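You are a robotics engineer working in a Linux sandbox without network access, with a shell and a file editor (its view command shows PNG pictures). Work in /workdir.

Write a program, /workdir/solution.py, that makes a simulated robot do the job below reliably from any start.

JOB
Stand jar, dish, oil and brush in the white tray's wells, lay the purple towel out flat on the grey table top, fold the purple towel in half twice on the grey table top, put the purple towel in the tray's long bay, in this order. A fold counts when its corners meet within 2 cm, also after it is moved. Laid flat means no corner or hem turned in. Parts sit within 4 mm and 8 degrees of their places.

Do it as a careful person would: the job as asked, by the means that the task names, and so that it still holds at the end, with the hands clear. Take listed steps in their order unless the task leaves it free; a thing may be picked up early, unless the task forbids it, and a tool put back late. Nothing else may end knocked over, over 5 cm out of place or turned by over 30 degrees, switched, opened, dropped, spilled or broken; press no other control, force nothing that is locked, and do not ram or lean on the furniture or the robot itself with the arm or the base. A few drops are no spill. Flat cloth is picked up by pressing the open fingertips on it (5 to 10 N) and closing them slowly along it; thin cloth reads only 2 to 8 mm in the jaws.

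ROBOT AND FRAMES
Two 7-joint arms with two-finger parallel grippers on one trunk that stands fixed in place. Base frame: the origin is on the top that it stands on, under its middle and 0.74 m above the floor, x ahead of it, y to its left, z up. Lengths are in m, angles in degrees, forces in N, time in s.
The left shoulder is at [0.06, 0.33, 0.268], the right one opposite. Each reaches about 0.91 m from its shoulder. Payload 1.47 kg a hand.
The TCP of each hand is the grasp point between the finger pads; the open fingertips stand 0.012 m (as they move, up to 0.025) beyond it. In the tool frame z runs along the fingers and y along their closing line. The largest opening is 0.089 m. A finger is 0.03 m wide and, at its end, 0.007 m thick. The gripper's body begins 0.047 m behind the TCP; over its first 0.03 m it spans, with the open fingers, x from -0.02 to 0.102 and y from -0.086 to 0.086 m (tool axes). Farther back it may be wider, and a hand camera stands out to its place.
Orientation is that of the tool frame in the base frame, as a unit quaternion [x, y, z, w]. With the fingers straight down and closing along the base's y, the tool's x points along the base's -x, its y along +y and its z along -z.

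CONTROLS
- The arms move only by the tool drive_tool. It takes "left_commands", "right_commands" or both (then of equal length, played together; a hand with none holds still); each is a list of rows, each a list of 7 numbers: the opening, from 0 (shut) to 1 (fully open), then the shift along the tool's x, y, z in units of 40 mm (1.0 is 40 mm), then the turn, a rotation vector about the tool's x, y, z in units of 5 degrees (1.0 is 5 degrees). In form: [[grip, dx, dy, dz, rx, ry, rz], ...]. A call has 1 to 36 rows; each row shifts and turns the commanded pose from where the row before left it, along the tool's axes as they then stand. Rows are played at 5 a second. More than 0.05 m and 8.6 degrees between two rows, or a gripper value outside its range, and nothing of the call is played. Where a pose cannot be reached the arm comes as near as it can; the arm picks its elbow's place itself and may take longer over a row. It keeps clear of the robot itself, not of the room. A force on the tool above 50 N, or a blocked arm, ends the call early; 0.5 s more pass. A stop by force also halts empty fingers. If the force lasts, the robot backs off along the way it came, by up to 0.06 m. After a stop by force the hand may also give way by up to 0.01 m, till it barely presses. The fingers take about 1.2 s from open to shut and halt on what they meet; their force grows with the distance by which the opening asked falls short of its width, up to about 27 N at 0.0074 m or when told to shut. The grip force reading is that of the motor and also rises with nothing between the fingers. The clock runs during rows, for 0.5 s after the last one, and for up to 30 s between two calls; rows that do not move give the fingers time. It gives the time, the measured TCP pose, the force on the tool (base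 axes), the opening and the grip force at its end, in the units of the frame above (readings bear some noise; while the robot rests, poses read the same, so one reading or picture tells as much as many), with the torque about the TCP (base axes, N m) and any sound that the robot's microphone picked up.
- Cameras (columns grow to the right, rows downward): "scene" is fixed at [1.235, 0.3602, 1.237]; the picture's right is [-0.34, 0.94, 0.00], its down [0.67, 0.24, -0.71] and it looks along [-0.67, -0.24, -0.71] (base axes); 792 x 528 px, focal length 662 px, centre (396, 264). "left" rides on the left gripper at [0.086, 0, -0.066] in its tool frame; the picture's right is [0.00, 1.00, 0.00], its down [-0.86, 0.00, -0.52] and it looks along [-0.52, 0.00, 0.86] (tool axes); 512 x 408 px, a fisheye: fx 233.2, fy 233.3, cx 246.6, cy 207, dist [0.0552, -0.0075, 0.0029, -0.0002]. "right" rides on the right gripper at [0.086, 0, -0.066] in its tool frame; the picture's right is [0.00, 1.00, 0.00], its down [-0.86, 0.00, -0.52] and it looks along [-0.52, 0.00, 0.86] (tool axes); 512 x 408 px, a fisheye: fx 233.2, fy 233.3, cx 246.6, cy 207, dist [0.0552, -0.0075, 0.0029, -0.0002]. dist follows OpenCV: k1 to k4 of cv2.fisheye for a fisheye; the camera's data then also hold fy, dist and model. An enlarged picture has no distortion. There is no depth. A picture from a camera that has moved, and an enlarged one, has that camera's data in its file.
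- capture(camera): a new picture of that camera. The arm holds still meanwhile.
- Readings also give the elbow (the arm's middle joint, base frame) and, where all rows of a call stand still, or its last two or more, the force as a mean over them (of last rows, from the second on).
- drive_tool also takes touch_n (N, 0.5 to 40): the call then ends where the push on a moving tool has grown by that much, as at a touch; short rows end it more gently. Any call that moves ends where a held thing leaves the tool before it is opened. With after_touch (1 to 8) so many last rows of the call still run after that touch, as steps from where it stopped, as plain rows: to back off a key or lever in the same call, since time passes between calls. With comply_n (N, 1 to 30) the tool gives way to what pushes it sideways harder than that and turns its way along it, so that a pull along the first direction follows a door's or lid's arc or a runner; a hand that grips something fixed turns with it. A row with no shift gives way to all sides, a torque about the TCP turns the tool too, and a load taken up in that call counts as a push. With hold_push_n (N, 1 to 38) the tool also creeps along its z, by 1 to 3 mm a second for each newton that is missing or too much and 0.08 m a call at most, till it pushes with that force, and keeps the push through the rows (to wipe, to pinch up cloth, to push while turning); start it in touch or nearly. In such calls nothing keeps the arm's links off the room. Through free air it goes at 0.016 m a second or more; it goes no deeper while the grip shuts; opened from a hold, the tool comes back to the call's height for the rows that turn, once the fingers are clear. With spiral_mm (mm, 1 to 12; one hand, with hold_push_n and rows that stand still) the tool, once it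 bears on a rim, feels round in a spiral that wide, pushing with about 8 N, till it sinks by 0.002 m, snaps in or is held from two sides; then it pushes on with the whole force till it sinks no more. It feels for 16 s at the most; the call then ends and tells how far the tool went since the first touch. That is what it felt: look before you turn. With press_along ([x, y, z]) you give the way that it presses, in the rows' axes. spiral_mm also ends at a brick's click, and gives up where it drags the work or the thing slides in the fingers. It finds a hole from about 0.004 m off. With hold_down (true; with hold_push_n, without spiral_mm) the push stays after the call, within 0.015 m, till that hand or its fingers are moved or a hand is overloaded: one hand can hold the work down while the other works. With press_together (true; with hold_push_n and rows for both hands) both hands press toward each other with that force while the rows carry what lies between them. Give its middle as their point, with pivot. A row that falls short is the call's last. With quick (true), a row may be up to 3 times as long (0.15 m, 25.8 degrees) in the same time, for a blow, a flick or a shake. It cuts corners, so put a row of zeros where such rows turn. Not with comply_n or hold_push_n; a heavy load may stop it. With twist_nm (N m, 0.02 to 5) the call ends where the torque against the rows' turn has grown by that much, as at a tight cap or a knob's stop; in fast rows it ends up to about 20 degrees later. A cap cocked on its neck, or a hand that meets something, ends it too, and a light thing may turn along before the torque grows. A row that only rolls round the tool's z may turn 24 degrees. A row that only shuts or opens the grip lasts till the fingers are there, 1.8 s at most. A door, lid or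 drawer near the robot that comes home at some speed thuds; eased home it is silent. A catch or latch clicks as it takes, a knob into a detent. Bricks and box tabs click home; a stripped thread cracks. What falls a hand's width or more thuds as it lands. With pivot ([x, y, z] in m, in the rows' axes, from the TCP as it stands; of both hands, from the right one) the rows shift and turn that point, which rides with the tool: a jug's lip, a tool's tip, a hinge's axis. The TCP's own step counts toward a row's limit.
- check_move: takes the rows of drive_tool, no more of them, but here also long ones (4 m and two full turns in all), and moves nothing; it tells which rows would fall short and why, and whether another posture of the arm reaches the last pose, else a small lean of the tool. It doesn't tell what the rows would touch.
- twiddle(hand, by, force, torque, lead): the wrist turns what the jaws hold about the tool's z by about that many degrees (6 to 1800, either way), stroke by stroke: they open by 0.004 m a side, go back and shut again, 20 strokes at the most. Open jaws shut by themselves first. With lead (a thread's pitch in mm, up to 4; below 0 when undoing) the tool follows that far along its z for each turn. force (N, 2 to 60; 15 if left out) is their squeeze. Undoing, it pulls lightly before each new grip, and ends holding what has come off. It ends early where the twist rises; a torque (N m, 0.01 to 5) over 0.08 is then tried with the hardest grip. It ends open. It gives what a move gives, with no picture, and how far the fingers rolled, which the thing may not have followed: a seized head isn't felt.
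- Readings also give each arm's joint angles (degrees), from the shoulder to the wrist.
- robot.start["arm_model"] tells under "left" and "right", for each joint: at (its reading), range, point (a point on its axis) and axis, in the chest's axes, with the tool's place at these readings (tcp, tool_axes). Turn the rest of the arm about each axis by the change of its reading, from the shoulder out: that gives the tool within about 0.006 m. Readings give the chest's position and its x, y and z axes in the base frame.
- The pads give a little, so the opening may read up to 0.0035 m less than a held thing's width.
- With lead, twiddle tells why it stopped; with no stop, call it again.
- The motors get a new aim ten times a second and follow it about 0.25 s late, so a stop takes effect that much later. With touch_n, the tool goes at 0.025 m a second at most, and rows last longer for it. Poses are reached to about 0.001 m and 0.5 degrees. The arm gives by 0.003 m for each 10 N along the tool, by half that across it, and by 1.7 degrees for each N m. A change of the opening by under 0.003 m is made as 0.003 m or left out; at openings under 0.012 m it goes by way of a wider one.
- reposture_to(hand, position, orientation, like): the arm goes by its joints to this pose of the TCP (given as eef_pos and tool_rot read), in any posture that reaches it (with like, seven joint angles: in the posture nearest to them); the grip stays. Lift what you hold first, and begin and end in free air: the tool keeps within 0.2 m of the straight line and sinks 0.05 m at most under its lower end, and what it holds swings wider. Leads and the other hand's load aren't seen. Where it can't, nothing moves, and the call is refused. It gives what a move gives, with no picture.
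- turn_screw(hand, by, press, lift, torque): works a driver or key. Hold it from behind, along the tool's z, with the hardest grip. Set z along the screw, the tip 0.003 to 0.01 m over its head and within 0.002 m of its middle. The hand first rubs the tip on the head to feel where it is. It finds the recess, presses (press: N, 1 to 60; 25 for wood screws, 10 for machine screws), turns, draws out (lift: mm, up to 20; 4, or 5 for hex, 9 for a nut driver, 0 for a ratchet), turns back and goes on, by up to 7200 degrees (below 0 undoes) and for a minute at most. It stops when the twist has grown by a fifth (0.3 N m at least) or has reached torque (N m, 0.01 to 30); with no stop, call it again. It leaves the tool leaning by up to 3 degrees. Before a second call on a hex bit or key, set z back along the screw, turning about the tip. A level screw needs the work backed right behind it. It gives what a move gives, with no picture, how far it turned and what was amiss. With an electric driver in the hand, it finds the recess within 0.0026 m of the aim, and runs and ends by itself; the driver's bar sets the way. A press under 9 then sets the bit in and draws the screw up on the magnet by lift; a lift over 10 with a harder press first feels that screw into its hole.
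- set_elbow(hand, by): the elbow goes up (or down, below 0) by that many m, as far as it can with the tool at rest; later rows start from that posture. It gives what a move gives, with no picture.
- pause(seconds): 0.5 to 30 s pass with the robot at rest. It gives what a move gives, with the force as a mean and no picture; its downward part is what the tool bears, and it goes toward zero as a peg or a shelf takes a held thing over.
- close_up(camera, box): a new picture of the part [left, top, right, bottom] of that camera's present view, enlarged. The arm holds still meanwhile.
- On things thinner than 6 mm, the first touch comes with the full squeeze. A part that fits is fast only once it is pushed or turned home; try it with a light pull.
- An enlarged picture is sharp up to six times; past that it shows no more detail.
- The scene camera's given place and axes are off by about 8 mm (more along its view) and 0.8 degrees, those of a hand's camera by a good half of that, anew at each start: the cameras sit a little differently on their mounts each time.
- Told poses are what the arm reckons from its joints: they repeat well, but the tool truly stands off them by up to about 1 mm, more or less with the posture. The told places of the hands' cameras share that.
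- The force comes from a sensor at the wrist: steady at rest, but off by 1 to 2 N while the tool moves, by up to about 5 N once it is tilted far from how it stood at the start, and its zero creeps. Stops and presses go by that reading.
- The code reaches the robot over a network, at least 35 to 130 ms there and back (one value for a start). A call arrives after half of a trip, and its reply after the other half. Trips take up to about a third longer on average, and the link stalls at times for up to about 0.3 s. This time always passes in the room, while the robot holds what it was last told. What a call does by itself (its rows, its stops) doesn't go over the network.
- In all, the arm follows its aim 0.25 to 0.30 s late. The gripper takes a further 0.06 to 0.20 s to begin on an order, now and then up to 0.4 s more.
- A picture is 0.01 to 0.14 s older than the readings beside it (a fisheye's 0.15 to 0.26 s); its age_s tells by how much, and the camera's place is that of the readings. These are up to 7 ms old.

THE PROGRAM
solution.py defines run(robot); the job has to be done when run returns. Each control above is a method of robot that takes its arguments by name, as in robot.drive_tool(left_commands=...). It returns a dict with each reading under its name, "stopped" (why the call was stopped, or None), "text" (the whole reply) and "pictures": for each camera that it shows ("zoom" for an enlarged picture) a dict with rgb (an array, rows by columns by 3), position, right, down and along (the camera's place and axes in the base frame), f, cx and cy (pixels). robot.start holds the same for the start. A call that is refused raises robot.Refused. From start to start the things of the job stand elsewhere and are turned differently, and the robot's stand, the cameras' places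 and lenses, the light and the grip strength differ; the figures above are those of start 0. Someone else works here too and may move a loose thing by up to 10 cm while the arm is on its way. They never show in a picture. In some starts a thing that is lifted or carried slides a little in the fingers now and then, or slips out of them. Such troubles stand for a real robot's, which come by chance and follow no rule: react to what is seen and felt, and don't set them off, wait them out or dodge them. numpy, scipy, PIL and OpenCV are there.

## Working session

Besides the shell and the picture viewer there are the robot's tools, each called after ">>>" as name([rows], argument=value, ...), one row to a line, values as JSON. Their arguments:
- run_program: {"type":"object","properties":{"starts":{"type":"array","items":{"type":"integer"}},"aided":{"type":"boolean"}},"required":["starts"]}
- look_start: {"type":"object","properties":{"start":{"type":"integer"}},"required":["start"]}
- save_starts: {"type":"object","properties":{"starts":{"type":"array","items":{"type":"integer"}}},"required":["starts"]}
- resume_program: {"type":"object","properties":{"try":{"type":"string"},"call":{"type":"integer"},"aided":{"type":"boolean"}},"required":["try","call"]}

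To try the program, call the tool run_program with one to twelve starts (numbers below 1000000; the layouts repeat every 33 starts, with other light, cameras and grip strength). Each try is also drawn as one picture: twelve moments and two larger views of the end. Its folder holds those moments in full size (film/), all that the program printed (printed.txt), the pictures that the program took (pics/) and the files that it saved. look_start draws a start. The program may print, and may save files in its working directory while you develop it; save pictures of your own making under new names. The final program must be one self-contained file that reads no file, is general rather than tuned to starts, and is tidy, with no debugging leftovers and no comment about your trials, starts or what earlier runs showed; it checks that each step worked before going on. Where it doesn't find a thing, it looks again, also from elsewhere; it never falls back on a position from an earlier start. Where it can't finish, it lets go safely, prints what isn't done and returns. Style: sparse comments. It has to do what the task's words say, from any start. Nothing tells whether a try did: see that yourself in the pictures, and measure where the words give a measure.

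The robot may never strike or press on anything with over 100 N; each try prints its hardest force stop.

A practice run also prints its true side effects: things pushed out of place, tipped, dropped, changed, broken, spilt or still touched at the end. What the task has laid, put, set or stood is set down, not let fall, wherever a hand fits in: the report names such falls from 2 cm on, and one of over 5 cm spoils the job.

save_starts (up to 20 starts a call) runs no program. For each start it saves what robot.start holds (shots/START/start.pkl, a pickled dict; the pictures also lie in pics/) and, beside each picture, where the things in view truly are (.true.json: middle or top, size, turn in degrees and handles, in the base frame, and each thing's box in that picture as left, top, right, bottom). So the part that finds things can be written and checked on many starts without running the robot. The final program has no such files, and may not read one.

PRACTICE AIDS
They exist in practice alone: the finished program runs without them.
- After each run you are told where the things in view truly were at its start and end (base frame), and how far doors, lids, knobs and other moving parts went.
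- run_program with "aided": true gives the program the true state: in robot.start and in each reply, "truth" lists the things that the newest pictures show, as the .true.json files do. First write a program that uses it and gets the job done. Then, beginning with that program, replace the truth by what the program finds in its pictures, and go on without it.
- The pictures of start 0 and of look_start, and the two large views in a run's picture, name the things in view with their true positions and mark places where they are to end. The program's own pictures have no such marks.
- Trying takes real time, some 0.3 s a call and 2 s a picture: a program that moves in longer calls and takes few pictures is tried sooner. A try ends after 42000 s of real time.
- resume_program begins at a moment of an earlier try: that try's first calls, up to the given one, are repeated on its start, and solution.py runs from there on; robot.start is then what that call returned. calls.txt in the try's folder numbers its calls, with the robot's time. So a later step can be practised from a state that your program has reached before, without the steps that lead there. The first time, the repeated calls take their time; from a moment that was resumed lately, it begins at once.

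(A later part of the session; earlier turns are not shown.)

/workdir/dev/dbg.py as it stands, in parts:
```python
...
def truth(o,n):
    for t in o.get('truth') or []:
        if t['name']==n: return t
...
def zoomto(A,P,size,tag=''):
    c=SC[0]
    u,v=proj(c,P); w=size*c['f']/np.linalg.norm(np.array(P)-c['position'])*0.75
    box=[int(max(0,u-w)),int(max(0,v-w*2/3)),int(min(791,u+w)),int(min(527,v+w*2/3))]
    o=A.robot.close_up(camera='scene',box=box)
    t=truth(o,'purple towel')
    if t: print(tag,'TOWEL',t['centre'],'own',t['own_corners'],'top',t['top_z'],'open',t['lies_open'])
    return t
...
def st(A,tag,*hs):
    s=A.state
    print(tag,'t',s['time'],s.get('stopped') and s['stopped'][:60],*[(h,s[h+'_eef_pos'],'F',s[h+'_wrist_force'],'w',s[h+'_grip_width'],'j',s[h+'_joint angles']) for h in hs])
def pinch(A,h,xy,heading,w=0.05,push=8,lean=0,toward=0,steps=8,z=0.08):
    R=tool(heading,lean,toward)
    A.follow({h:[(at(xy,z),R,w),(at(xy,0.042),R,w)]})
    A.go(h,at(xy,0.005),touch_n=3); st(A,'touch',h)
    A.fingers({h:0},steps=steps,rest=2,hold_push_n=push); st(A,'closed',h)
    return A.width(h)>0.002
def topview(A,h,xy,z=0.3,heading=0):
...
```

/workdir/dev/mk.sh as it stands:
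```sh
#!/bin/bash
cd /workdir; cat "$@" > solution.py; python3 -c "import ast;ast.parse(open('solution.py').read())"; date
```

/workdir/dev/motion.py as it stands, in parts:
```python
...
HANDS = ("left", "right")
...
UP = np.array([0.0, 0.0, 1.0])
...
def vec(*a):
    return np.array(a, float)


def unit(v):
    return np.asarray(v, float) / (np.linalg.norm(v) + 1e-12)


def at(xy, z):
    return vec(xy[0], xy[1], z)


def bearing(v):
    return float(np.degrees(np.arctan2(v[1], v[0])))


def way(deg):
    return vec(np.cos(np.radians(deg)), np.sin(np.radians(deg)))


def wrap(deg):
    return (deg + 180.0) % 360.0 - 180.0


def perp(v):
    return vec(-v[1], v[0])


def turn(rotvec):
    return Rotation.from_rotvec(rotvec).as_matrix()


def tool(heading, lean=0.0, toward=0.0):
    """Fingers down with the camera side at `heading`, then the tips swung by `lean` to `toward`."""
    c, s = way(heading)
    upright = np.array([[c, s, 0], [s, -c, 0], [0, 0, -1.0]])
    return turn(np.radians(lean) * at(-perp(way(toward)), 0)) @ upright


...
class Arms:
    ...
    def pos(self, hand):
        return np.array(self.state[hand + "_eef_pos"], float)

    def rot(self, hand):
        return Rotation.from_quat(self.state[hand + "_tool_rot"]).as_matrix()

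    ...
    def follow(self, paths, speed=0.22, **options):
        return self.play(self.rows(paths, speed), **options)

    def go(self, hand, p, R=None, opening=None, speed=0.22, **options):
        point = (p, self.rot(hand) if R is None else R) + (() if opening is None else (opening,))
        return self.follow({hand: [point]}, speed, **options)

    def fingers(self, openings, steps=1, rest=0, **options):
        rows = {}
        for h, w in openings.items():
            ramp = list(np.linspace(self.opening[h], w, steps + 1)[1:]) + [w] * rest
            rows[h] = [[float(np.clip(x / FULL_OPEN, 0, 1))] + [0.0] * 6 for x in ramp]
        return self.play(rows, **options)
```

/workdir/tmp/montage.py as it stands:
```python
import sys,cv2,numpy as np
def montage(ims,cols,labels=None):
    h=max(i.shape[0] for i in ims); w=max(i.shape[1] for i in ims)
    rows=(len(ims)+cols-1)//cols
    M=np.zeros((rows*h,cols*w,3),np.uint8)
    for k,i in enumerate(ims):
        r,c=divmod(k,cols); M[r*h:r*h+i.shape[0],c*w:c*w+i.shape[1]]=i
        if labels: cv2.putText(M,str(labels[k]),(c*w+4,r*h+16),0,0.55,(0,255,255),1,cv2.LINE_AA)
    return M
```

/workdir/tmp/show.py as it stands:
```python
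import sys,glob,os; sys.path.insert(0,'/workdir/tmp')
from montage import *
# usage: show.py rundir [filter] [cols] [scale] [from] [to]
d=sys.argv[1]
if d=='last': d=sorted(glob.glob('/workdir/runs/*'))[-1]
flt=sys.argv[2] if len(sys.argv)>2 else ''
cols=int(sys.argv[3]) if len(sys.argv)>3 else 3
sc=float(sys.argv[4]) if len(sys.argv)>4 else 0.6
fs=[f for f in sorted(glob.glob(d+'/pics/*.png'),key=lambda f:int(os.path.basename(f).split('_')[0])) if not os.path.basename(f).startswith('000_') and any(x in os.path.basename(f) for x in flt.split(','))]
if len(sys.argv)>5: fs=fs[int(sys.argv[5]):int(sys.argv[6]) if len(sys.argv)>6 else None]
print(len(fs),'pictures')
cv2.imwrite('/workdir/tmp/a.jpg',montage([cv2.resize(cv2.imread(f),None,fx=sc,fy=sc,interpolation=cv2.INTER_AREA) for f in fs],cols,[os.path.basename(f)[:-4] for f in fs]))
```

View /workdir/tmp/a.jpg

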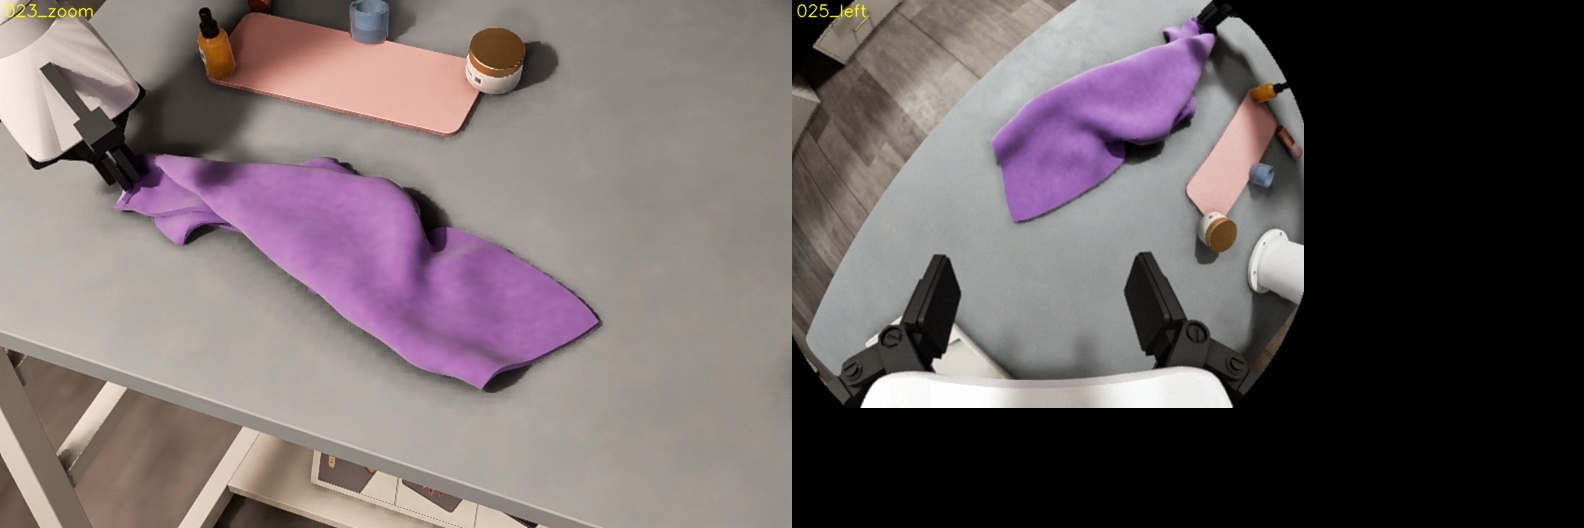

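```bash
cd /workdir; cat > dev/cam.py <<'E'


# ---------------------------------------------------------------- cameras

class View:
    """A picture with its camera; `fix` (turn, shift in the camera's axes) corrects the told mounting."""

    def __init__(self, pic, fix=np.zeros(6)):
        self.pic = pic
        self.rgb = np.asarray(pic["rgb"])
        self.f = vec(pic["f"], pic.get("fy", pic["f"]))
        self.centre = vec(pic["cx"], pic["cy"]) - 0.5
        self.dist = np.asarray(pic["dist"], float) if pic.get("model") == "fisheye" else None
        u, _, vt = np.linalg.svd(np.array([pic["right"], pic["down"], pic["along"]], float).T)
        self.told = (u @ vt, np.array(pic["position"], float))
        self.mount(fix)

    def mount(self, fix):
        self.axes = self.told[0] @ turn(fix[:3])
        self.origin = self.told[1] + self.told[0] @ fix[3:]

    def _bend(self, t):
        return t * (1 + sum(k * t ** (2 * i + 2) for i, k in enumerate(self.dist)))

    def project(self, points):
        c = (np.asarray(points, float) - self.origin) @ self.axes
        if self.dist is None:
            flat = c[..., :2] / np.maximum(c[..., 2:], 1e-4)
        else:
            r = np.linalg.norm(c[..., :2], axis=-1, keepdims=True) + 1e-12
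            flat = c[..., :2] / r * self._bend(np.minimum(np.arctan2(r, c[..., 2:]), 1.6))
        return flat * self.f + self.centre

    def rays(self, pixels):
        flat = (np.asarray(pixels, float) - self.centre) / self.f
        if self.dist is None:
            c = np.concatenate([flat, np.ones_like(flat[..., :1])], -1)
        else:
            r = np.linalg.norm(flat, axis=-1, keepdims=True) + 1e-12
            table = np.linspace(0, 1.6, 400)
            t = np.interp(r, self._bend(table), table)
            c = np.concatenate([flat / r * np.sin(t), np.cos(t)], -1)
        return c / np.linalg.norm(c, axis=-1, keepdims=True) @ self.axes.T

    def on_plane(self, pixels, z):
        d = self.rays(pixels)
        return self.origin + d * (z - self.origin[2]) / np.minimum(d[..., 2:], -1e-3)

    def sees(self, points, margin=0):
        uv = self.project(points)
        h, w = self.rgb.shape[:2]
        ok = (uv > margin).all(-1) & (uv[..., 0] < w - 1 - margin) & (uv[..., 1] < h - 1 - margin)
        return ok if self.dist is None else ok & (np.linalg.norm(uv - self.centre, axis=-1) < 255 - margin)

    def sample(self, points, image=None):
        uv = self.project(points).astype(np.float32)
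        return cv2.remap(self.rgb if image is None else image, uv[..., 0], uv[..., 1], cv2.INTER_LINEAR)


class Grid:
    """A level raster over the table: rows run along x, columns along y."""

    def __init__(self, low, high, cell):
        self.low, self.cell = vec(*low[:2]), cell
        self.shape = tuple(np.ceil((vec(*high[:2]) - self.low) / cell).astype(int))

    def points(self, z):
        i, j = np.indices(self.shape)
        return np.dstack([self.low[0] + i * self.cell, self.low[1] + j * self.cell, np.full(self.shape, z)])

    def metres(self, cols_rows):
        return self.low + np.asarray(cols_rows, float)[..., ::-1] * self.cell

    def cells(self, xy):
        return ((np.asarray(xy)[..., :2] - self.low) / self.cell)[..., ::-1]
E
cat >> dev/dbg.py <<'E'
def purple0(rgb):
    f=rgb.astype(np.float32)+4
    r,g,b=f[...,0],f[...,1],f[...,2]
    return (np.minimum(r/g-1,(b/g-1)/1.6)).astype(np.float32)
def outline0(pic,z=0.004):
    v=View(pic); G=Grid((0.0,-0.66),(0.7,0.3),0.001)
    m=(v.sample(G.points(z),purple0(cv2.GaussianBlur(v.rgb,(0,0),0.7)))>0.12).astype(np.uint8)
    cs,_=cv2.findContours(m,cv2.RETR_EXTERNAL,cv2.CHAIN_APPROX_NONE)
    return G.metres(max(cs,key=cv2.contourArea)[:,0])
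def corner0(P,c):
    i=int(np.argmin(np.linalg.norm(P-c[:2],axis=1))); n=len(P)
    return [unit(P[(i+s*45)%n]-P[(i+s*10)%n]) for s in (1,-1)]
def edgepinch(A,h,c,e,o,pref,s=0.022,inset=0.008,**kw):
    n=perp(e); n=n if n@o>0 else -n
    hd=min((bearing(e),bearing(-e)),key=lambda a:abs(wrap(a-pref)))
    print('edgepinch',c,e,n,hd)
    pinch(A,h,c[:2]+s*e+inset*n,hd,**kw); return hd
E
cat > dev/e6.py <<'E'
def run(robot):
    A=Arms(robot)
    A.opening['right']=0
    o=robot.capture(camera='left'); t=truth(o,'purple towel')
    c=np.array(t['own_corners'][0]); e1,e2=corner0(outline0(o['pictures']['left']),c)
    if e1[0]>e2[0]: e1,e2=e2,e1
    hd=edgepinch(A,'left',c,e1,e2,-90)
    robot.capture(camera='left')
    Rr=A.rot('right'); Rl=A.rot('left')
    A.follow({'left':[(vec(0.46,-0.05,0.12),Rl),(vec(0.48,0.0,0.3),Rl)],'right':[(vec(0.47,-0.47,0.12),Rr),(vec(0.48,-0.40,0.3),Rr)]},0.15); st(A,'up','left','right')
    zoomto(A,vec(0.47,-0.2,0.2),0.5)
    for k in range(3):
        A.go('right',A.pos('right')+vec(0,-0.015,0),speed=0.05); st(A,'stretch','left','right')
    zoomto(A,vec(0.47,-0.2,0.2),0.5)
E
dev/mk.sh dev/motion.py dev/cam.py dev/dbg.py dev/e6.py; tail -3 runs/007_start0/calls.txt
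```

```text
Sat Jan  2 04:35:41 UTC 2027
17 34.0 s close_up
18 36.8 s drive_tool
19 36.9 s capture
```

>>> resume_program(try="007_start0", call=19, aided=true)

```text
start 0: the program ran to its end; ended at 58 s after 11 calls; force stops 0; side effects: client towel is still touched; picture: runs/008_start0/film.png
truly, at the start (base frame, m): manicure tray middle [0.312, 0.238, 0.009], turned -98.0 degrees; hand cream jar middle [0.237, -0.255, 0.024], turned 22.0 degrees; dappen dish middle [0.228, -0.388, 0.02], turned -107.0 degrees; cuticle oil bottle middle [0.316, -0.495, 0.044], turned 0.0 degrees; dust brush middle [0.199, -0.51, 0.013], turned -85.0 degrees; purple towel middle [0.48, -0.365, 0.022], its own corners [[0.4, -0.291, 0.027], [0.607, -0.33, 0.004], [0.48, -0.478, 0.003], [0.477, -0.289, 0.007]], 27% lying open; grey table top top [0.225, -0.05, 0.0], turned 90.0 degrees; tray's long bay top [0.276, 0.243, 0.004], turned -98.0 degrees
truly, at the end (base frame, m): manicure tray middle [0.312, 0.238, 0.009], turned -98.0 degrees; hand cream jar middle [0.237, -0.255, 0.024], turned 22.0 degrees; dappen dish middle [0.228, -0.388, 0.02], turned -107.0 degrees; dust brush middle [0.199, -0.51, 0.013], turned -85.0 degrees; purple towel middle [0.468, -0.238, 0.214], its own corners [[0.486, 0.019, 0.271], [0.493, -0.125, 0.073], [0.499, -0.428, 0.275], [0.466, -0.339, 0.093]], 21% lying open; grey table top top [0.225, -0.05, 0.0], turned 90.0 degrees; tray's long bay top [0.276, 0.243, 0.004], turned -98.0 degrees; care board middle [0.279, -0.385, 0.003], turned 93.0 degrees
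edgepinch [ 0.457 -0.059  0.003] [-0.3939 -0.9191] [ 0.9191 -0.3939] -113.19859051364826
touch t 42.5 stopped in row 1 (left hand): the force on the tool changed  ('left', [0.4565, -0.0824, 0.0266], 'F', [0.7, -0.1, 1.5], 'w', 0.0508, 'j', [6.8, 47.0, 46.8, 100.9, -43.2, 51.7, -40.6])
closed t 51.5 None ('left', [0.4584, -0.0836, 0.028], 'F', [2.0, 0.3, 8.2], 'w', 0.0068, 'j', [6.7, 46.9, 46.7, 100.9, -43.2, 51.1, -40.4])
up t 54.6 None ('left', [0.4797, -0.0008, 0.296], 'F', [0.2, -0.1, -0.2], 'w', 0.0065, 'j', [-15.8, 21.4, 65.5, 91.8, -19.7, 79.4, -61.5]) ('right', [0.4797, -0.3995, 0.2995], 'F', [0.4, -0.4, -1.4], 'w', 0.0027, 'j', [-48.2, -6.7, 27.0, 112.3, 21.7, 82.1, -86.1])
 TOWEL [0.463, -0.214, 0.191] own [[0.486, 0.019, 0.271], [0.476, -0.093, 0.054], [0.499, -0.383, 0.276], [0.468, -0.324, 0.078]] top 0.286 open 0.27
stretch t 55.8 None ('left', [0.4798, -0.0009, 0.2956], 'F', [0.2, -0.1, -0.2], 'w', 0.0065, 'j', [-15.6, 21.5, 65.4, 91.7, -19.8, 79.5, -61.4]) ('right', [0.4795, -0.4154, 0.2998], 'F', [-0.2, -0.5, -1.1], 'w', 0.0027, 'j', [-48.9, -5.5, 26.0, 111.1, 20.9, 82.6, -87.3])
stretch t 57.0 None ('left', [0.4798, -0.0009, 0.2956], 'F', [0.1, -0.2, -0.2], 'w', 0.0065, 'j', [-15.6, 21.5, 65.4, 91.8, -19.8, 79.5, -61.4]) ('right', [0.4796, -0.4301, 0.3], 'F', [0.3, -0.4, -1.1], 'w', 0.0027, 'j', [-49.4, -4.3, 25.1, 109.8, 20.1, 83.1, -88.3])
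stretch t 58.0 None ('left', [0.4797, -0.001, 0.2956], 'F', [0.2, -0.6, -0.3], 'w', 0.0065, 'j', [-15.6, 21.5, 65.4, 91.8, -19.8, 79.5, -61.4]) ('right', [0.48, -0.4449, 0.3005], 'F', [-0.2, -0.2, -1.3], 'w', 0.0027, 'j', [-49.9, -2.8, 24.2, 108.2, 19.2, 83.7, -89.3])
 TOWEL [0.468, -0.238, 0.214] own [[0.486, 0.019, 0.271], [0.495, -0.125, 0.073], [0.499, -0.428, 0.275], [0.467, -0.338, 0.094]] top 0.286 open 0.21
```

```bash
cd /workdir; python3 tmp/show.py last '' 3 0.8 -3; tail -1 $(ls -d runs/* | tail -1)/calls.txt
```

```text
3 pictures
30 58.2 s close_up
```

View /workdir/tmp/a.jpg

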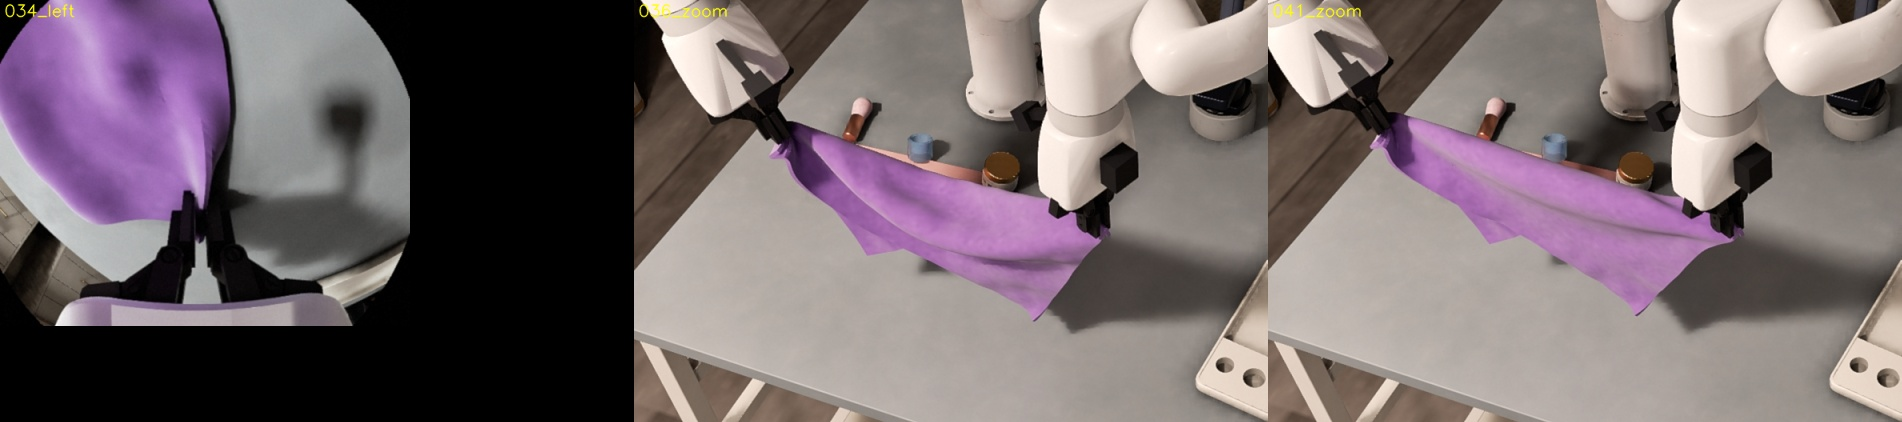

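```bash
cd /workdir; cat >> dev/dbg.py <<'E'
def lay2(A,yl,yr,Rl,Rr,length,x0,x1,speed=0.15):
    zt=length+0.045
    pts=[(x0,zt),(x0-0.04,zt-0.045),(x1+0.03,0.05),(x1,0.034)]
    A.follow({'left':[(vec(x,yl,z),Rl) for x,z in pts],'right':[(vec(x,yr,z),Rr) for x,z in pts]},speed); st(A,'laid','left','right')
def letgo(A,hs,w=0.04):
    A.fingers({h:w for h in hs},steps=3,rest=1)
    A.follow({h:[(A.pos(h)+vec(0,0,0.09),A.rot(h))] for h in hs})
E
cat > dev/e7.py <<'E'
def run(robot):
    A=Arms(robot)
    A.opening['right']=0;A.opening['left']=0
    Rr=A.rot('right'); Rl=A.rot('left')
    lay2(A,0.0,-0.445,Rl,Rr,0.21,0.60,0.37)
    letgo(A,['left'])
    t=topview(A,'left',(0.47,-0.12),0.22,-45)
    zoomto(A,vec(0.47,-0.2,0.0),0.45)
    o=robot.capture(camera='left')
    c=np.array(t['own_corners'][1]); e1,e2=corner0(outline0(o['pictures']['left']),c)
    if e1[1]>e2[1]: e1,e2=e2,e1
    hd=edgepinch(A,'left',c,e1,e2,-90)
    robot.capture(camera='left')
    r=bearing(-e1)
    Rl2=tool(hd+90-r); Rr2=turn(np.radians(90-r)*UP)@Rr
    A.follow({'left':[(A.pos('left')+vec(-0.01,-0.01,0.06),A.rot('left')),(vec(0.5,0.0,0.32),Rl2)],'right':[(A.pos('right')+vec(0.01,0.01,0.06),Rr),(vec(0.5,-0.355,0.32),Rr2)]},0.15); st(A,'up','left','right')
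    zoomto(A,vec(0.47,-0.2,0.2),0.5)
    lay2(A,0.0,-0.355,Rl2,Rr2,0.25,0.61,0.36)
    zoomto(A,vec(0.47,-0.2,0.0),0.45)
    letgo(A,HANDS)
    A.go('right',vec(0.3,-0.5,0.25),tool(0))
    t=topview(A,'left',(0.47,-0.12),0.22,-45)
    zoomto(A,vec(0.47,-0.2,0.0),0.45)
E
dev/mk.sh dev/motion.py dev/cam.py dev/dbg.py dev/e7.py
```

```text
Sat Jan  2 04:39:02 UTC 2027
```

>>> resume_program(try="008_start0", call=30, aided=true)

```text
start 0: the program ran to its end; ended at 102 s after 21 calls; force stops 0; side effects: none; picture: runs/009_start0/film.png
truly, at the start (base frame, m): manicure tray middle [0.312, 0.238, 0.009], turned -98.0 degrees; hand cream jar middle [0.237, -0.255, 0.024], turned 22.0 degrees; dappen dish middle [0.228, -0.388, 0.02], turned -107.0 degrees; cuticle oil bottle middle [0.316, -0.495, 0.044], turned 0.0 degrees; dust brush middle [0.199, -0.51, 0.013], turned -85.0 degrees; purple towel middle [0.48, -0.365, 0.022], its own corners [[0.4, -0.291, 0.027], [0.607, -0.33, 0.004], [0.48, -0.478, 0.003], [0.477, -0.289, 0.007]], 27% lying open; grey table top top [0.225, -0.05, 0.0], turned 90.0 degrees; tray's long bay top [0.276, 0.243, 0.004], turned -98.0 degrees
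truly, at the end (base frame, m): manicure tray middle [0.312, 0.238, 0.009], turned -98.0 degrees; hand cream jar middle [0.237, -0.255, 0.024], turned 22.0 degrees; dappen dish middle [0.228, -0.388, 0.02], turned -107.0 degrees; cuticle oil bottle middle [0.316, -0.495, 0.044], turned 0.0 degrees; dust brush middle [0.199, -0.51, 0.013], turned -85.0 degrees; purple towel middle [0.439, -0.195, 0.005], its own corners [[0.601, 0.004, 0.004], [0.323, 0.023, 0.003], [0.398, -0.37, 0.016], [0.536, -0.41, 0.01]], 89% lying open; grey table top top [0.225, -0.05, 0.0], turned 90.0 degrees; tray's long bay top [0.276, 0.243, 0.004], turned -98.0 degrees; care board middle [0.279, -0.385, 0.003], turned 93.0 degrees
laid t 62.3 None ('left', [0.3704, 0.0006, 0.0334], 'F', [0.6, -0.2, -0.1], 'w', 0.0065, 'j', [-9.8, 29.9, 55.8, 130.1, -40.8, 39.4, -37.6]) ('right', [0.3721, -0.4467, 0.0377], 'F', [3.0, 0.4, 8.8], 'w', 0.0027, 'j', [-54.2, 4.2, 25.3, 148.7, 24.9, 39.7, -109.7])
TOP [0.408, -0.243, 0.006] own [[0.354, 0.02, 0.003], [0.564, -0.137, 0.017], [0.391, -0.433, 0.015], [0.511, -0.335, 0.01]] top 0.018 open 0.61
 TOWEL [0.408, -0.243, 0.006] own [[0.354, 0.02, 0.003], [0.564, -0.137, 0.017], [0.391, -0.433, 0.015], [0.511, -0.335, 0.01]] top 0.018 open 0.61
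edgepinch [ 0.564 -0.137  0.017] [-0.4573 -0.8893] [-0.8893  0.4573] -117.21611155730749
touch t 74.4 stopped in row 1 (left hand): the force on the tool changed  ('left', [0.5474, -0.1529, 0.0268], 'F', [-0.1, 0.5, 1.9], 'w', 0.0496, 'j', [21.3, 67.3, 46.1, 60.0, -45.7, 69.0, -54.0])
closed t 83.5 None ('left', [0.5468, -0.1541, 0.0282], 'F', [-0.5, -0.3, 7.3], 'w', 0.0065, 'j', [21.1, 66.9, 46.0, 60.7, -45.5, 68.4, -53.7])
up t 86.9 None ('left', [0.499, 0.0005, 0.3147], 'F', [0.6, -1.6, -0.3], 'w', 0.0065, 'j', [-9.6, 23.4, 59.6, 84.3, -20.2, 83.8, -39.9]) ('right', [0.5013, -0.3546, 0.319], 'F', [0.3, 0.9, -1.6], 'w', 0.0027, 'j', [-41.8, 2.8, 30.8, 98.9, 14.3, 91.3, -99.0])
 TOWEL [0.485, -0.187, 0.193] own [[0.479, 0.022, 0.047], [0.5, 0.012, 0.314], [0.512, -0.333, 0.295], [0.486, -0.396, 0.081]] top 0.314 open 0.2
laid t 91.2 None ('left', [0.361, 0.0002, 0.0345], 'F', [0.3, -2.3, 0.3], 'w', 0.0065, 'j', [-7.8, 27.3, 54.3, 131.7, -37.4, 37.7, -15.5]) ('right', [0.3626, -0.357, 0.0373], 'F', [3.0, 2.1, 8.2], 'w', 0.0027, 'j', [-45.6, 1.2, 32.3, 151.7, 21.9, 42.1, -118.3])
 TOWEL [0.443, -0.194, 0.006] own [[0.602, 0.004, 0.004], [0.361, 0.012, 0.034], [0.373, -0.336, 0.015], [0.535, -0.41, 0.01]] top 0.034 open 0.81
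TOP [0.439, -0.195, 0.005] own [[0.601, 0.004, 0.004], [0.323, 0.023, 0.003], [0.398, -0.37, 0.016], [0.536, -0.41, 0.01]] top 0.034 open 0.89
 TOWEL [0.439, -0.195, 0.005] own [[0.601, 0.004, 0.004], [0.323, 0.023, 0.003], [0.398, -0.37, 0.016], [0.536, -0.41, 0.01]] top 0.034 open 0.89
```

```bash
cd /workdir; python3 tmp/show.py last '' 3 0.7 -8; tail -1 $(ls -d runs/* | tail -1)/calls.txt
```

```text
8 pictures
51 102.0 s close_up
```

View /workdir/tmp/a.jpg

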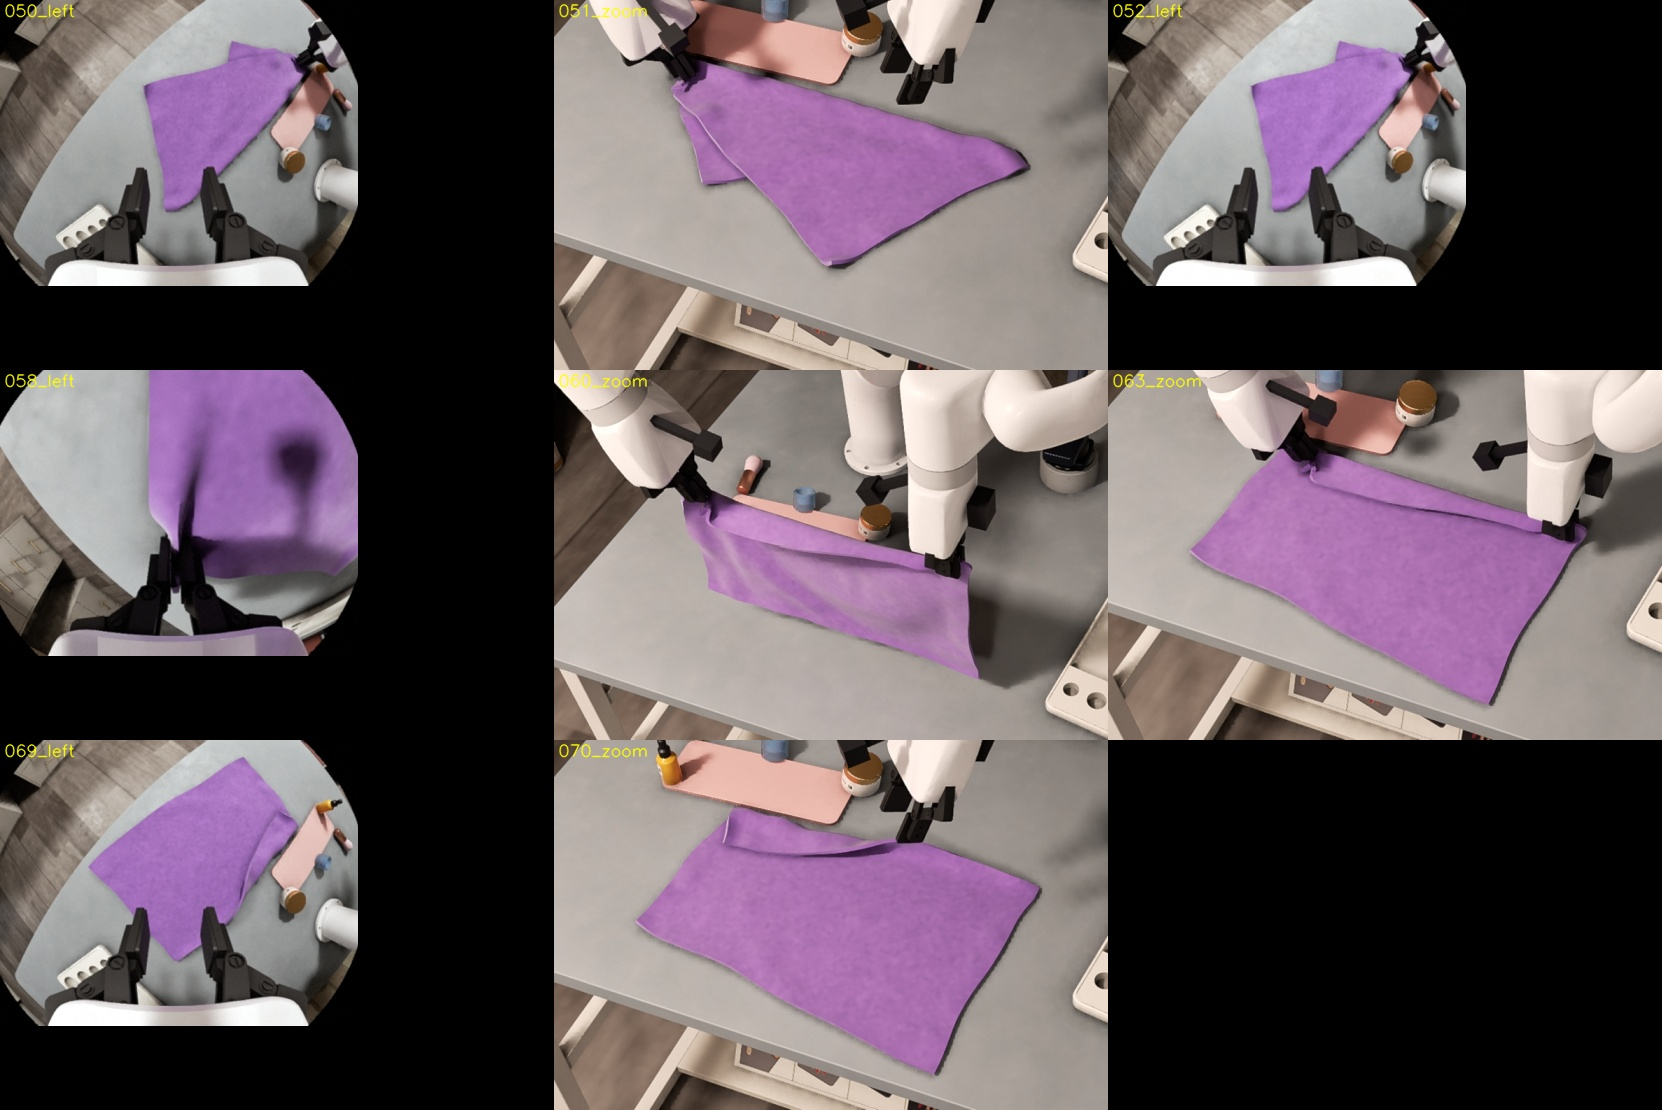

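```bash
cd /workdir; cat > tmp/space.py <<'E'
import json,pickle,sys
exec(open('dev/motion.py').read()+open('dev/cam.py').read())
sys.path.insert(0,'tmp'); from montage import montage
def rect(c,yaw,sx,sy): 
    a=way(yaw);b=perp(a); return np.array([c+a*sx/2*i+b*sy/2*j for i,j in((1,1),(-1,1),(-1,-1),(1,-1))])
G=Grid((-0.2,-0.68),(0.66,0.58),0.004); ims=[]
for s in range(33):
    T={}
    for c in ('left','right','scene'):
        for t in json.load(open(f'shots/{s}/pics/000_{c}.true.json'))['things']: T[t['name']]=t
    free=np.zeros(G.shape,np.uint8)
    fill=lambda P,v: cv2.fillPoly(free,[np.round(G.cells(P)).astype(np.int32)],v)
    fill(rect(vec(0.225,-0.05),0,0.78,1.18),1)
    t=T['manicure tray']; fill(rect(vec(*t['centre'][:2]),t['yaw'],0.2,0.35),0)
    b=T.get('care board',{'centre':[0.279,-0.37],'yaw':93}); fill(rect(vec(*b['centre'][:2]),b['yaw'],0.25,0.09),0)
    for c,r in(((0.06,0.33),0.065),((0.06,-0.33),0.065),((-0.05,0),0.06)): cv2.circle(free,tuple(np.round(G.cells(vec(*c))).astype(int).tolist()),int(r/0.004),0,-1)
    D=(ndimage.distance_transform_edt(free)-ndimage.distance_transform_edt(1-free))*0.004
    res=[]
    for yaw in range(0,180,5):
        R=rect(vec(0,0),yaw,0.42,0.28); E=np.concatenate([np.linspace(R[i],R[(i+1)%4],30) for i in range(4)])
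        C=np.stack(np.meshgrid(np.arange(0.28,0.52,0.005),np.arange(-0.35,0.1,0.005)),-1).reshape(-1,2)
        q=np.round(G.cells(C[:,None]+E)).astype(int); q[...,0]=q[...,0].clip(0,G.shape[1]-1); q[...,1]=q[...,1].clip(0,G.shape[0]-1)
        cl=D[q[...,1],q[...,0]].min(1); k=cl.argmax(); res.append((round(cl[k],3),yaw,C[k].round(3)))
    best=max(res,key=lambda r:r[0]); n90=max(res[15:22],key=lambda r:r[0])
    print(s,'best',best[0],best[1],best[2],' near90',n90[0],n90[1],n90[2],' y0',res[0][0],res[0][2],'board' if 'care board' in T else '')
E
python3 tmp/space.py
```

```text
0 best 0.052 90 [ 0.315 -0.35 ]  near90 0.052 90 [ 0.315 -0.35 ]  y0 0.04 [ 0.28  -0.065] 
1 best 0.048 0 [ 0.28  -0.055]  near90 0.048 90 [ 0.31 -0.35]  y0 0.048 [ 0.28  -0.055] board
2 best 0.058 165 [ 0.305 -0.045]  near90 0.045 85 [ 0.31 -0.34]  y0 0.037 [ 0.28  -0.065] board
3 best 0.052 90 [ 0.315 -0.35 ]  near90 0.052 90 [ 0.315 -0.35 ]  y0 0.036 [ 0.28 -0.07] 
4 best 0.062 165 [ 0.305 -0.03 ]  near90 0.052 90 [ 0.315 -0.35 ]  y0 0.048 [ 0.28 -0.05] 
5 best 0.04 85 [ 0.305 -0.325]  near90 0.04 85 [ 0.305 -0.325]  y0 0.016 [ 0.28  -0.075] board
6 best 0.052 90 [ 0.315 -0.35 ]  near90 0.052 90 [ 0.315 -0.35 ]  y0 0.032 [ 0.29 -0.07] 
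7 best 0.046 155 [ 0.285 -0.04 ]  near90 0.036 90 [ 0.3  -0.35]  y0 0.036 [ 0.28 -0.07] board
8 best 0.048 90 [ 0.31 -0.35]  near90 0.048 90 [ 0.31 -0.35]  y0 0.04 [ 0.28  -0.065] board
9 best 0.057 155 [ 0.305 -0.04 ]  near90 0.04 90 [ 0.305 -0.345]  y0 0.044 [ 0.28 -0.07] board
10 best 0.052 90 [ 0.315 -0.35 ]  near90 0.052 90 [ 0.315 -0.35 ]  y0 0.028 [ 0.285 -0.07 ] 
11 best 0.068 165 [ 0.3   -0.025]  near90 0.048 90 [ 0.31  -0.345]  y0 0.056 [ 0.28 -0.05] board
12 best 0.045 80 [ 0.31  -0.345]  near90 0.045 80 [ 0.31  -0.345]  y0 0.013 [ 0.33 -0.08] board
13 best 0.048 90 [ 0.31 -0.35]  near90 0.048 90 [ 0.31 -0.35]  y0 0.024 [ 0.28  -0.085] board
14 best 0.052 90 [ 0.315 -0.35 ]  near90 0.052 90 [ 0.315 -0.35 ]  y0 0.032 [ 0.28 -0.07] 
15 best 0.051 100 [ 0.32  -0.335]  near90 0.051 100 [ 0.32  -0.335]  y0 0.013 [ 0.285 -0.075] board
16 best 0.048 95 [ 0.315 -0.35 ]  near90 0.048 95 [ 0.315 -0.35 ]  y0 0.02 [ 0.28 -0.07] board
17 best 0.051 155 [ 0.305 -0.03 ]  near90 0.048 90 [ 0.31 -0.35]  y0 0.028 [ 0.28  -0.075] board
18 best 0.052 85 [ 0.315 -0.35 ]  near90 0.052 85 [ 0.315 -0.35 ]  y0 0.036 [ 0.28  -0.065] board
19 best 0.052 90 [ 0.315 -0.35 ]  near90 0.052 90 [ 0.315 -0.35 ]  y0 0.032 [ 0.285 -0.07 ] 
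20 best 0.064 175 [ 0.335 -0.02 ]  near90 0.044 85 [ 0.31  -0.315]  y0 0.06 [ 0.28  -0.015] board
21 best 0.052 90 [ 0.315 -0.35 ]  near90 0.052 90 [ 0.315 -0.35 ]  y0 0.016 [ 0.28  -0.085] 
22 best 0.052 90 [ 0.315 -0.35 ]  near90 0.052 90 [ 0.315 -0.35 ]  y0 0.04 [ 0.28  -0.065] 
23 best 0.056 165 [ 0.315 -0.04 ]  near90 0.052 90 [ 0.315 -0.35 ]  y0 0.049 [ 0.28 -0.05] 
24 best 0.052 165 [ 0.305 -0.045]  near90 0.048 90 [ 0.31 -0.35]  y0 0.04 [ 0.285 -0.06 ] board
25 best 0.052 90 [ 0.315 -0.35 ]  near90 0.052 90 [ 0.315 -0.35 ]  y0 0.028 [ 0.28 -0.08] board
26 best 0.04 90 [ 0.305 -0.345]  near90 0.04 90 [ 0.305 -0.345]  y0 0.037 [ 0.28 -0.07] board
27 best 0.052 80 [ 0.32 -0.33]  near90 0.052 80 [ 0.32 -0.33]  y0 0.006 [ 0.34 -0.35] board
28 best 0.048 90 [ 0.31  -0.345]  near90 0.048 90 [ 0.31  -0.345]  y0 0.028 [ 0.28  -0.065] board
29 best 0.052 90 [ 0.315 -0.35 ]  near90 0.052 90 [ 0.315 -0.35 ]  y0 0.036 [ 0.28 -0.07] 
30 best 0.048 90 [ 0.31 -0.35]  near90 0.048 90 [ 0.31 -0.35]  y0 0.02 [ 0.28 -0.08] board
31 best 0.047 85 [ 0.31 -0.35]  near90 0.047 85 [ 0.31 -0.35]  y0 0.036 [ 0.28 -0.07] board
32 best 0.048 90 [ 0.31  -0.345]  near90 0.048 90 [ 0.31  -0.345]  y0 0.022 [ 0.355 -0.09 ] board
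```

```bash
cd /workdir; sed -i 's|for i in range(4)\])$|for i in range(4)]+[np.linspace(R[i]*k,R[(i+1)%4]*k,8) for i in range(4) for k in (0.3,0.6)])|; s|np.arange(0.28,0.52,0.005)|np.arange(0.33,0.52,0.005)|' tmp/space.py; python3 tmp/space.py
```

```text
0 best 0.044 170 [ 0.33 -0.06]  near90 0.012 90 [ 0.47 -0.12]  y0 0.04 [ 0.33  -0.065] 
1 best 0.048 0 [ 0.33  -0.055]  near90 0.012 90 [ 0.465 -0.35 ]  y0 0.048 [ 0.33  -0.055] board
2 best 0.053 170 [ 0.33  -0.055]  near90 0.012 90 [ 0.47 -0.35]  y0 0.036 [ 0.34  -0.065] board
3 best 0.036 0 [ 0.33 -0.07]  near90 0.012 90 [ 0.47 -0.12]  y0 0.036 [ 0.33 -0.07] 
4 best 0.059 170 [ 0.33 -0.04]  near90 0.012 90 [ 0.47 -0.12]  y0 0.048 [ 0.335 -0.05 ] 
5 best 0.02 175 [ 0.37  -0.085]  near90 0.016 90 [ 0.46 -0.35]  y0 0.016 [ 0.33  -0.075] board
6 best 0.032 0 [ 0.335 -0.07 ]  near90 0.012 90 [ 0.47 -0.12]  y0 0.032 [ 0.335 -0.07 ] 
7 best 0.045 165 [ 0.33 -0.06]  near90 0.028 90 [ 0.45  -0.145]  y0 0.036 [ 0.33 -0.07] board
8 best 0.041 175 [ 0.355 -0.065]  near90 0.012 90 [ 0.465 -0.35 ]  y0 0.04 [ 0.33  -0.065] board
9 best 0.052 165 [ 0.33 -0.06]  near90 0.02 90 [ 0.46  -0.125]  y0 0.044 [ 0.33 -0.07] board
10 best 0.04 160 [ 0.335 -0.06 ]  near90 0.009 90 [ 0.47  -0.125]  y0 0.028 [ 0.33 -0.07] 
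11 best 0.06 170 [ 0.33 -0.04]  near90 0.012 90 [ 0.47 -0.35]  y0 0.056 [ 0.33 -0.05] board
12 best 0.02 170 [ 0.365 -0.09 ]  near90 0.006 90 [ 0.47 -0.34]  y0 0.013 [ 0.33 -0.08] board
13 best 0.034 160 [ 0.34  -0.075]  near90 0.012 90 [ 0.47  -0.175]  y0 0.024 [ 0.33  -0.085] board
14 best 0.045 170 [ 0.34 -0.06]  near90 0.009 90 [ 0.47  -0.125]  y0 0.028 [ 0.33  -0.075] 
15 best 0.013 0 [ 0.33  -0.075]  near90 0.008 90 [ 0.47  -0.135]  y0 0.013 [ 0.33  -0.075] board
16 best 0.024 175 [ 0.37 -0.07]  near90 0.012 90 [ 0.47  -0.145]  y0 0.02 [ 0.33 -0.07] board
17 best 0.047 165 [ 0.33  -0.055]  near90 0.012 90 [ 0.465 -0.35 ]  y0 0.028 [ 0.33  -0.075] board
18 best 0.04 175 [ 0.34  -0.065]  near90 0.004 90 [ 0.47 -0.35]  y0 0.036 [ 0.33  -0.065] board
19 best 0.042 165 [ 0.33 -0.06]  near90 0.012 90 [ 0.47 -0.12]  y0 0.032 [ 0.33 -0.07] 
20 best 0.064 175 [ 0.335 -0.02 ]  near90 0.012 90 [ 0.47 -0.35]  y0 0.06 [ 0.33  -0.015] board
21 best 0.016 0 [ 0.34  -0.085]  near90 0.008 90 [ 0.47 -0.18]  y0 0.016 [ 0.34  -0.085] 
22 best 0.04 0 [ 0.33  -0.065]  near90 0.012 90 [ 0.47 -0.12]  y0 0.04 [ 0.33  -0.065] 
23 best 0.053 170 [ 0.33 -0.05]  near90 0.012 90 [ 0.47 -0.12]  y0 0.048 [ 0.335 -0.05 ] 
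24 best 0.049 165 [ 0.33 -0.05]  near90 0.012 90 [ 0.465 -0.35 ]  y0 0.04 [ 0.33 -0.06] board
25 best 0.04 170 [ 0.345 -0.07 ]  near90 0.012 90 [ 0.47 -0.35]  y0 0.028 [ 0.33 -0.08] board
26 best 0.04 170 [ 0.35  -0.075]  near90 0.02 90 [ 0.46 -0.35]  y0 0.036 [ 0.335 -0.07 ] board
27 best 0.009 5 [ 0.33  -0.065]  near90 -0.004 90 [ 0.48 -0.35]  y0 0.006 [ 0.4   -0.075] board
28 best 0.032 165 [ 0.33 -0.06]  near90 0.012 90 [ 0.465 -0.35 ]  y0 0.028 [ 0.33  -0.065] board
29 best 0.046 170 [ 0.33  -0.055]  near90 0.012 90 [ 0.47 -0.12]  y0 0.036 [ 0.33 -0.07] 
30 best 0.034 160 [ 0.34 -0.07]  near90 0.012 90 [ 0.465 -0.35 ]  y0 0.02 [ 0.34 -0.08] board
31 best 0.036 0 [ 0.33 -0.07]  near90 0.012 90 [ 0.47 -0.35]  y0 0.036 [ 0.33 -0.07] board
32 best 0.022 0 [ 0.355 -0.09 ]  near90 0.012 90 [ 0.47 -0.35]  y0 0.022 [ 0.355 -0.09 ] board
```

```bash
cd /workdir; cat >> dev/dbg.py <<'E'
def pinch2(A,spots,push=8,steps=8,z0=0.031):
    A.follow({h:[(at(xy,0.09),R,w),(at(xy,z0),R,w)] for h,(xy,R,w) in spots.items()}); st(A,'down',*spots)
    A.fingers({h:0 for h in spots},steps=steps,rest=2,hold_push_n=push); st(A,'closed',*spots)
def jaws(A,h):
    A.robot.close_up(camera=h,box=[186,200,306,320])
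E
cat > dev/e8.py <<'E'
def run(robot):
    A=Arms(robot)
    o=robot.capture(camera='left'); t=truth(o,'purple towel')
    C=np.array(t['own_corners'])[:,:2]
    e=unit(C[3]-C[0]); n=perp(e); n=n if n[0]<0 else -n
    sp={'left':(C[0]+0.022*e+n*(0.022-0.018),tool(bearing(e)),0.036),'right':(C[3]-0.022*e+n*(0.033-0.025),tool(bearing(-e)),0.05)}
    A.go('right',vec(0.5,-0.4,0.15),tool(90))
    pinch2(A,sp)
    for h in HANDS: jaws(A,h)
    Rl,Rr=tool(-90),tool(90)
    A.follow({'left':[(A.pos('left')+vec(-0.02,0,0.06),A.rot('left')),(vec(0.40,0.0,0.33),Rl)],'right':[(A.pos('right')+vec(-0.02,0,0.06),A.rot('right')),(vec(0.40,-0.37,0.33),Rr)]},0.15); st(A,'up','left','right')
    for h in HANDS: jaws(A,h)
    zoomto(A,vec(0.40,-0.2,0.2),0.5)
    pts=[(0.30,0.32),(0.34,0.275),(0.56,0.05),(0.585,0.034)]
    A.follow({'left':[(vec(x,0,z),Rl) for x,z in pts],'right':[(vec(x,-0.37,z),Rr) for x,z in pts]},0.15); st(A,'laid','left','right')
    zoomto(A,vec(0.47,-0.2,0.0),0.45)
    letgo(A,HANDS)
    A.go('right',vec(0.3,-0.5,0.25),tool(0))
    t=topview(A,'left',(0.47,-0.12),0.22,-45)
    zoomto(A,vec(0.47,-0.2,0.0),0.45)
E
dev/mk.sh dev/motion.py dev/cam.py dev/dbg.py dev/e8.py
```

```text
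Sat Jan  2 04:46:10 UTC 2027
```

>>> resume_program(try="009_start0", call=51, aided=true)

```text
start 0: the program ran to its end; ended at 137 s after 18 calls; force stops 0; side effects: none; picture: runs/010_start0/film.png
truly, at the start (base frame, m): manicure tray middle [0.312, 0.238, 0.009], turned -98.0 degrees; hand cream jar middle [0.237, -0.255, 0.024], turned 22.0 degrees; dappen dish middle [0.228, -0.388, 0.02], turned -107.0 degrees; cuticle oil bottle middle [0.316, -0.495, 0.044], turned 0.0 degrees; dust brush middle [0.199, -0.51, 0.013], turned -85.0 degrees; purple towel middle [0.48, -0.365, 0.022], its own corners [[0.4, -0.291, 0.027], [0.607, -0.33, 0.004], [0.48, -0.478, 0.003], [0.477, -0.289, 0.007]], 27% lying open; grey table top top [0.225, -0.05, 0.0], turned 90.0 degrees; tray's long bay top [0.276, 0.243, 0.004], turned -98.0 degrees
truly, at the end (base frame, m): manicure tray middle [0.312, 0.238, 0.009], turned -98.0 degrees; hand cream jar middle [0.237, -0.255, 0.024], turned 22.0 degrees; dappen dish middle [0.228, -0.388, 0.02], turned -107.0 degrees; cuticle oil bottle middle [0.316, -0.495, 0.044], turned 0.0 degrees; dust brush middle [0.199, -0.51, 0.013], turned -85.0 degrees; purple towel middle [0.448, -0.198, 0.003], its own corners [[0.581, 0.022, 0.004], [0.307, 0.005, 0.003], [0.328, -0.412, 0.007], [0.602, -0.388, 0.013]], 100% lying open; grey table top top [0.225, -0.05, 0.0], turned 90.0 degrees; tray's long bay top [0.276, 0.243, 0.004], turned -98.0 degrees; care board middle [0.279, -0.385, 0.003], turned 93.0 degrees
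down t 108.9 None ('left', [0.5924, -0.0174, 0.03], 'F', [-0.2, 0.2, -0.2], 'w', 0.0376, 'j', [1.3, 57.1, 46.1, 81.2, -43.4, 60.6, -42.9]) ('right', [0.5311, -0.3879, 0.0317], 'F', [0.2, -0.3, -0.2], 'w', 0.0488, 'j', [-42.5, 24.6, 35.3, 126.5, -25.1, 35.7, -70.3])
closed t 118.2 None ('left', [0.5955, -0.0179, 0.0288], 'F', [1.5, 1.8, 8.0], 'w', 0.0068, 'j', [1.2, 57.2, 45.8, 81.1, -43.6, 59.7, -42.9]) ('right', [0.5328, -0.3876, 0.0281], 'F', [0.5, -0.2, 7.1], 'w', 0.0071, 'j', [-42.0, 25.3, 34.7, 126.3, -25.6, 35.1, -70.1])
up t 121.7 None ('left', [0.3978, -0.0009, 0.3236], 'F', [0.6, -0.6, -0.1], 'w', 0.0015, 'j', [-33.4, -3.7, 75.7, 102.0, 3.5, 79.4, -48.8]) ('right', [0.3982, -0.3696, 0.3258], 'F', [0.4, -0.1, -0.7], 'w', 0.0027, 'j', [-45.9, -31.9, 29.6, 125.7, 15.1, 83.2, -111.7])
 TOWEL [0.397, -0.2, 0.158] own [[0.402, 0.02, 0.293], [0.389, 0.001, 0.019], [0.384, -0.411, 0.043], [0.398, -0.386, 0.32]] top 0.32 open 0.13
laid t 126.7 stopped in row 18 (left hand): the held thing left the tool; ('left', [0.5853, -0.0002, 0.0337], 'F', [0.4, -0.1, 0.1], 'w', 0.0, 'j', [-113.7, -54.1, 133.3, 86.6, 43.7, 58.7, -81.8]) ('right', [0.5856, -0.3692, 0.0335], 'F', [-0.1, 0.0, -0.6], 'w', 0.0027, 'j', [-38.0, 33.1, 35.6, 114.0, -28.2, 41.7, -75.2])
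 TOWEL [0.448, -0.198, 0.004] own [[0.581, 0.022, 0.004], [0.307, 0.005, 0.003], [0.328, -0.413, 0.007], [0.586, -0.386, 0.028]] top 0.028 open 1.0
TOP [0.448, -0.198, 0.003] own [[0.581, 0.022, 0.004], [0.307, 0.005, 0.003], [0.328, -0.412, 0.007], [0.602, -0.388, 0.013]] top 0.013 open 1.0
 TOWEL [0.448, -0.198, 0.003] own [[0.581, 0.022, 0.004], [0.307, 0.005, 0.003], [0.328, -0.412, 0.007], [0.602, -0.388, 0.013]] top 0.013 open 1.0
```

```bash
cd /workdir; python3 tmp/show.py last '' 4 0.6 -8; tail -1 $(ls -d runs/* | tail -1)/calls.txt
```

```text
8 pictures
69 137.1 s close_up
```

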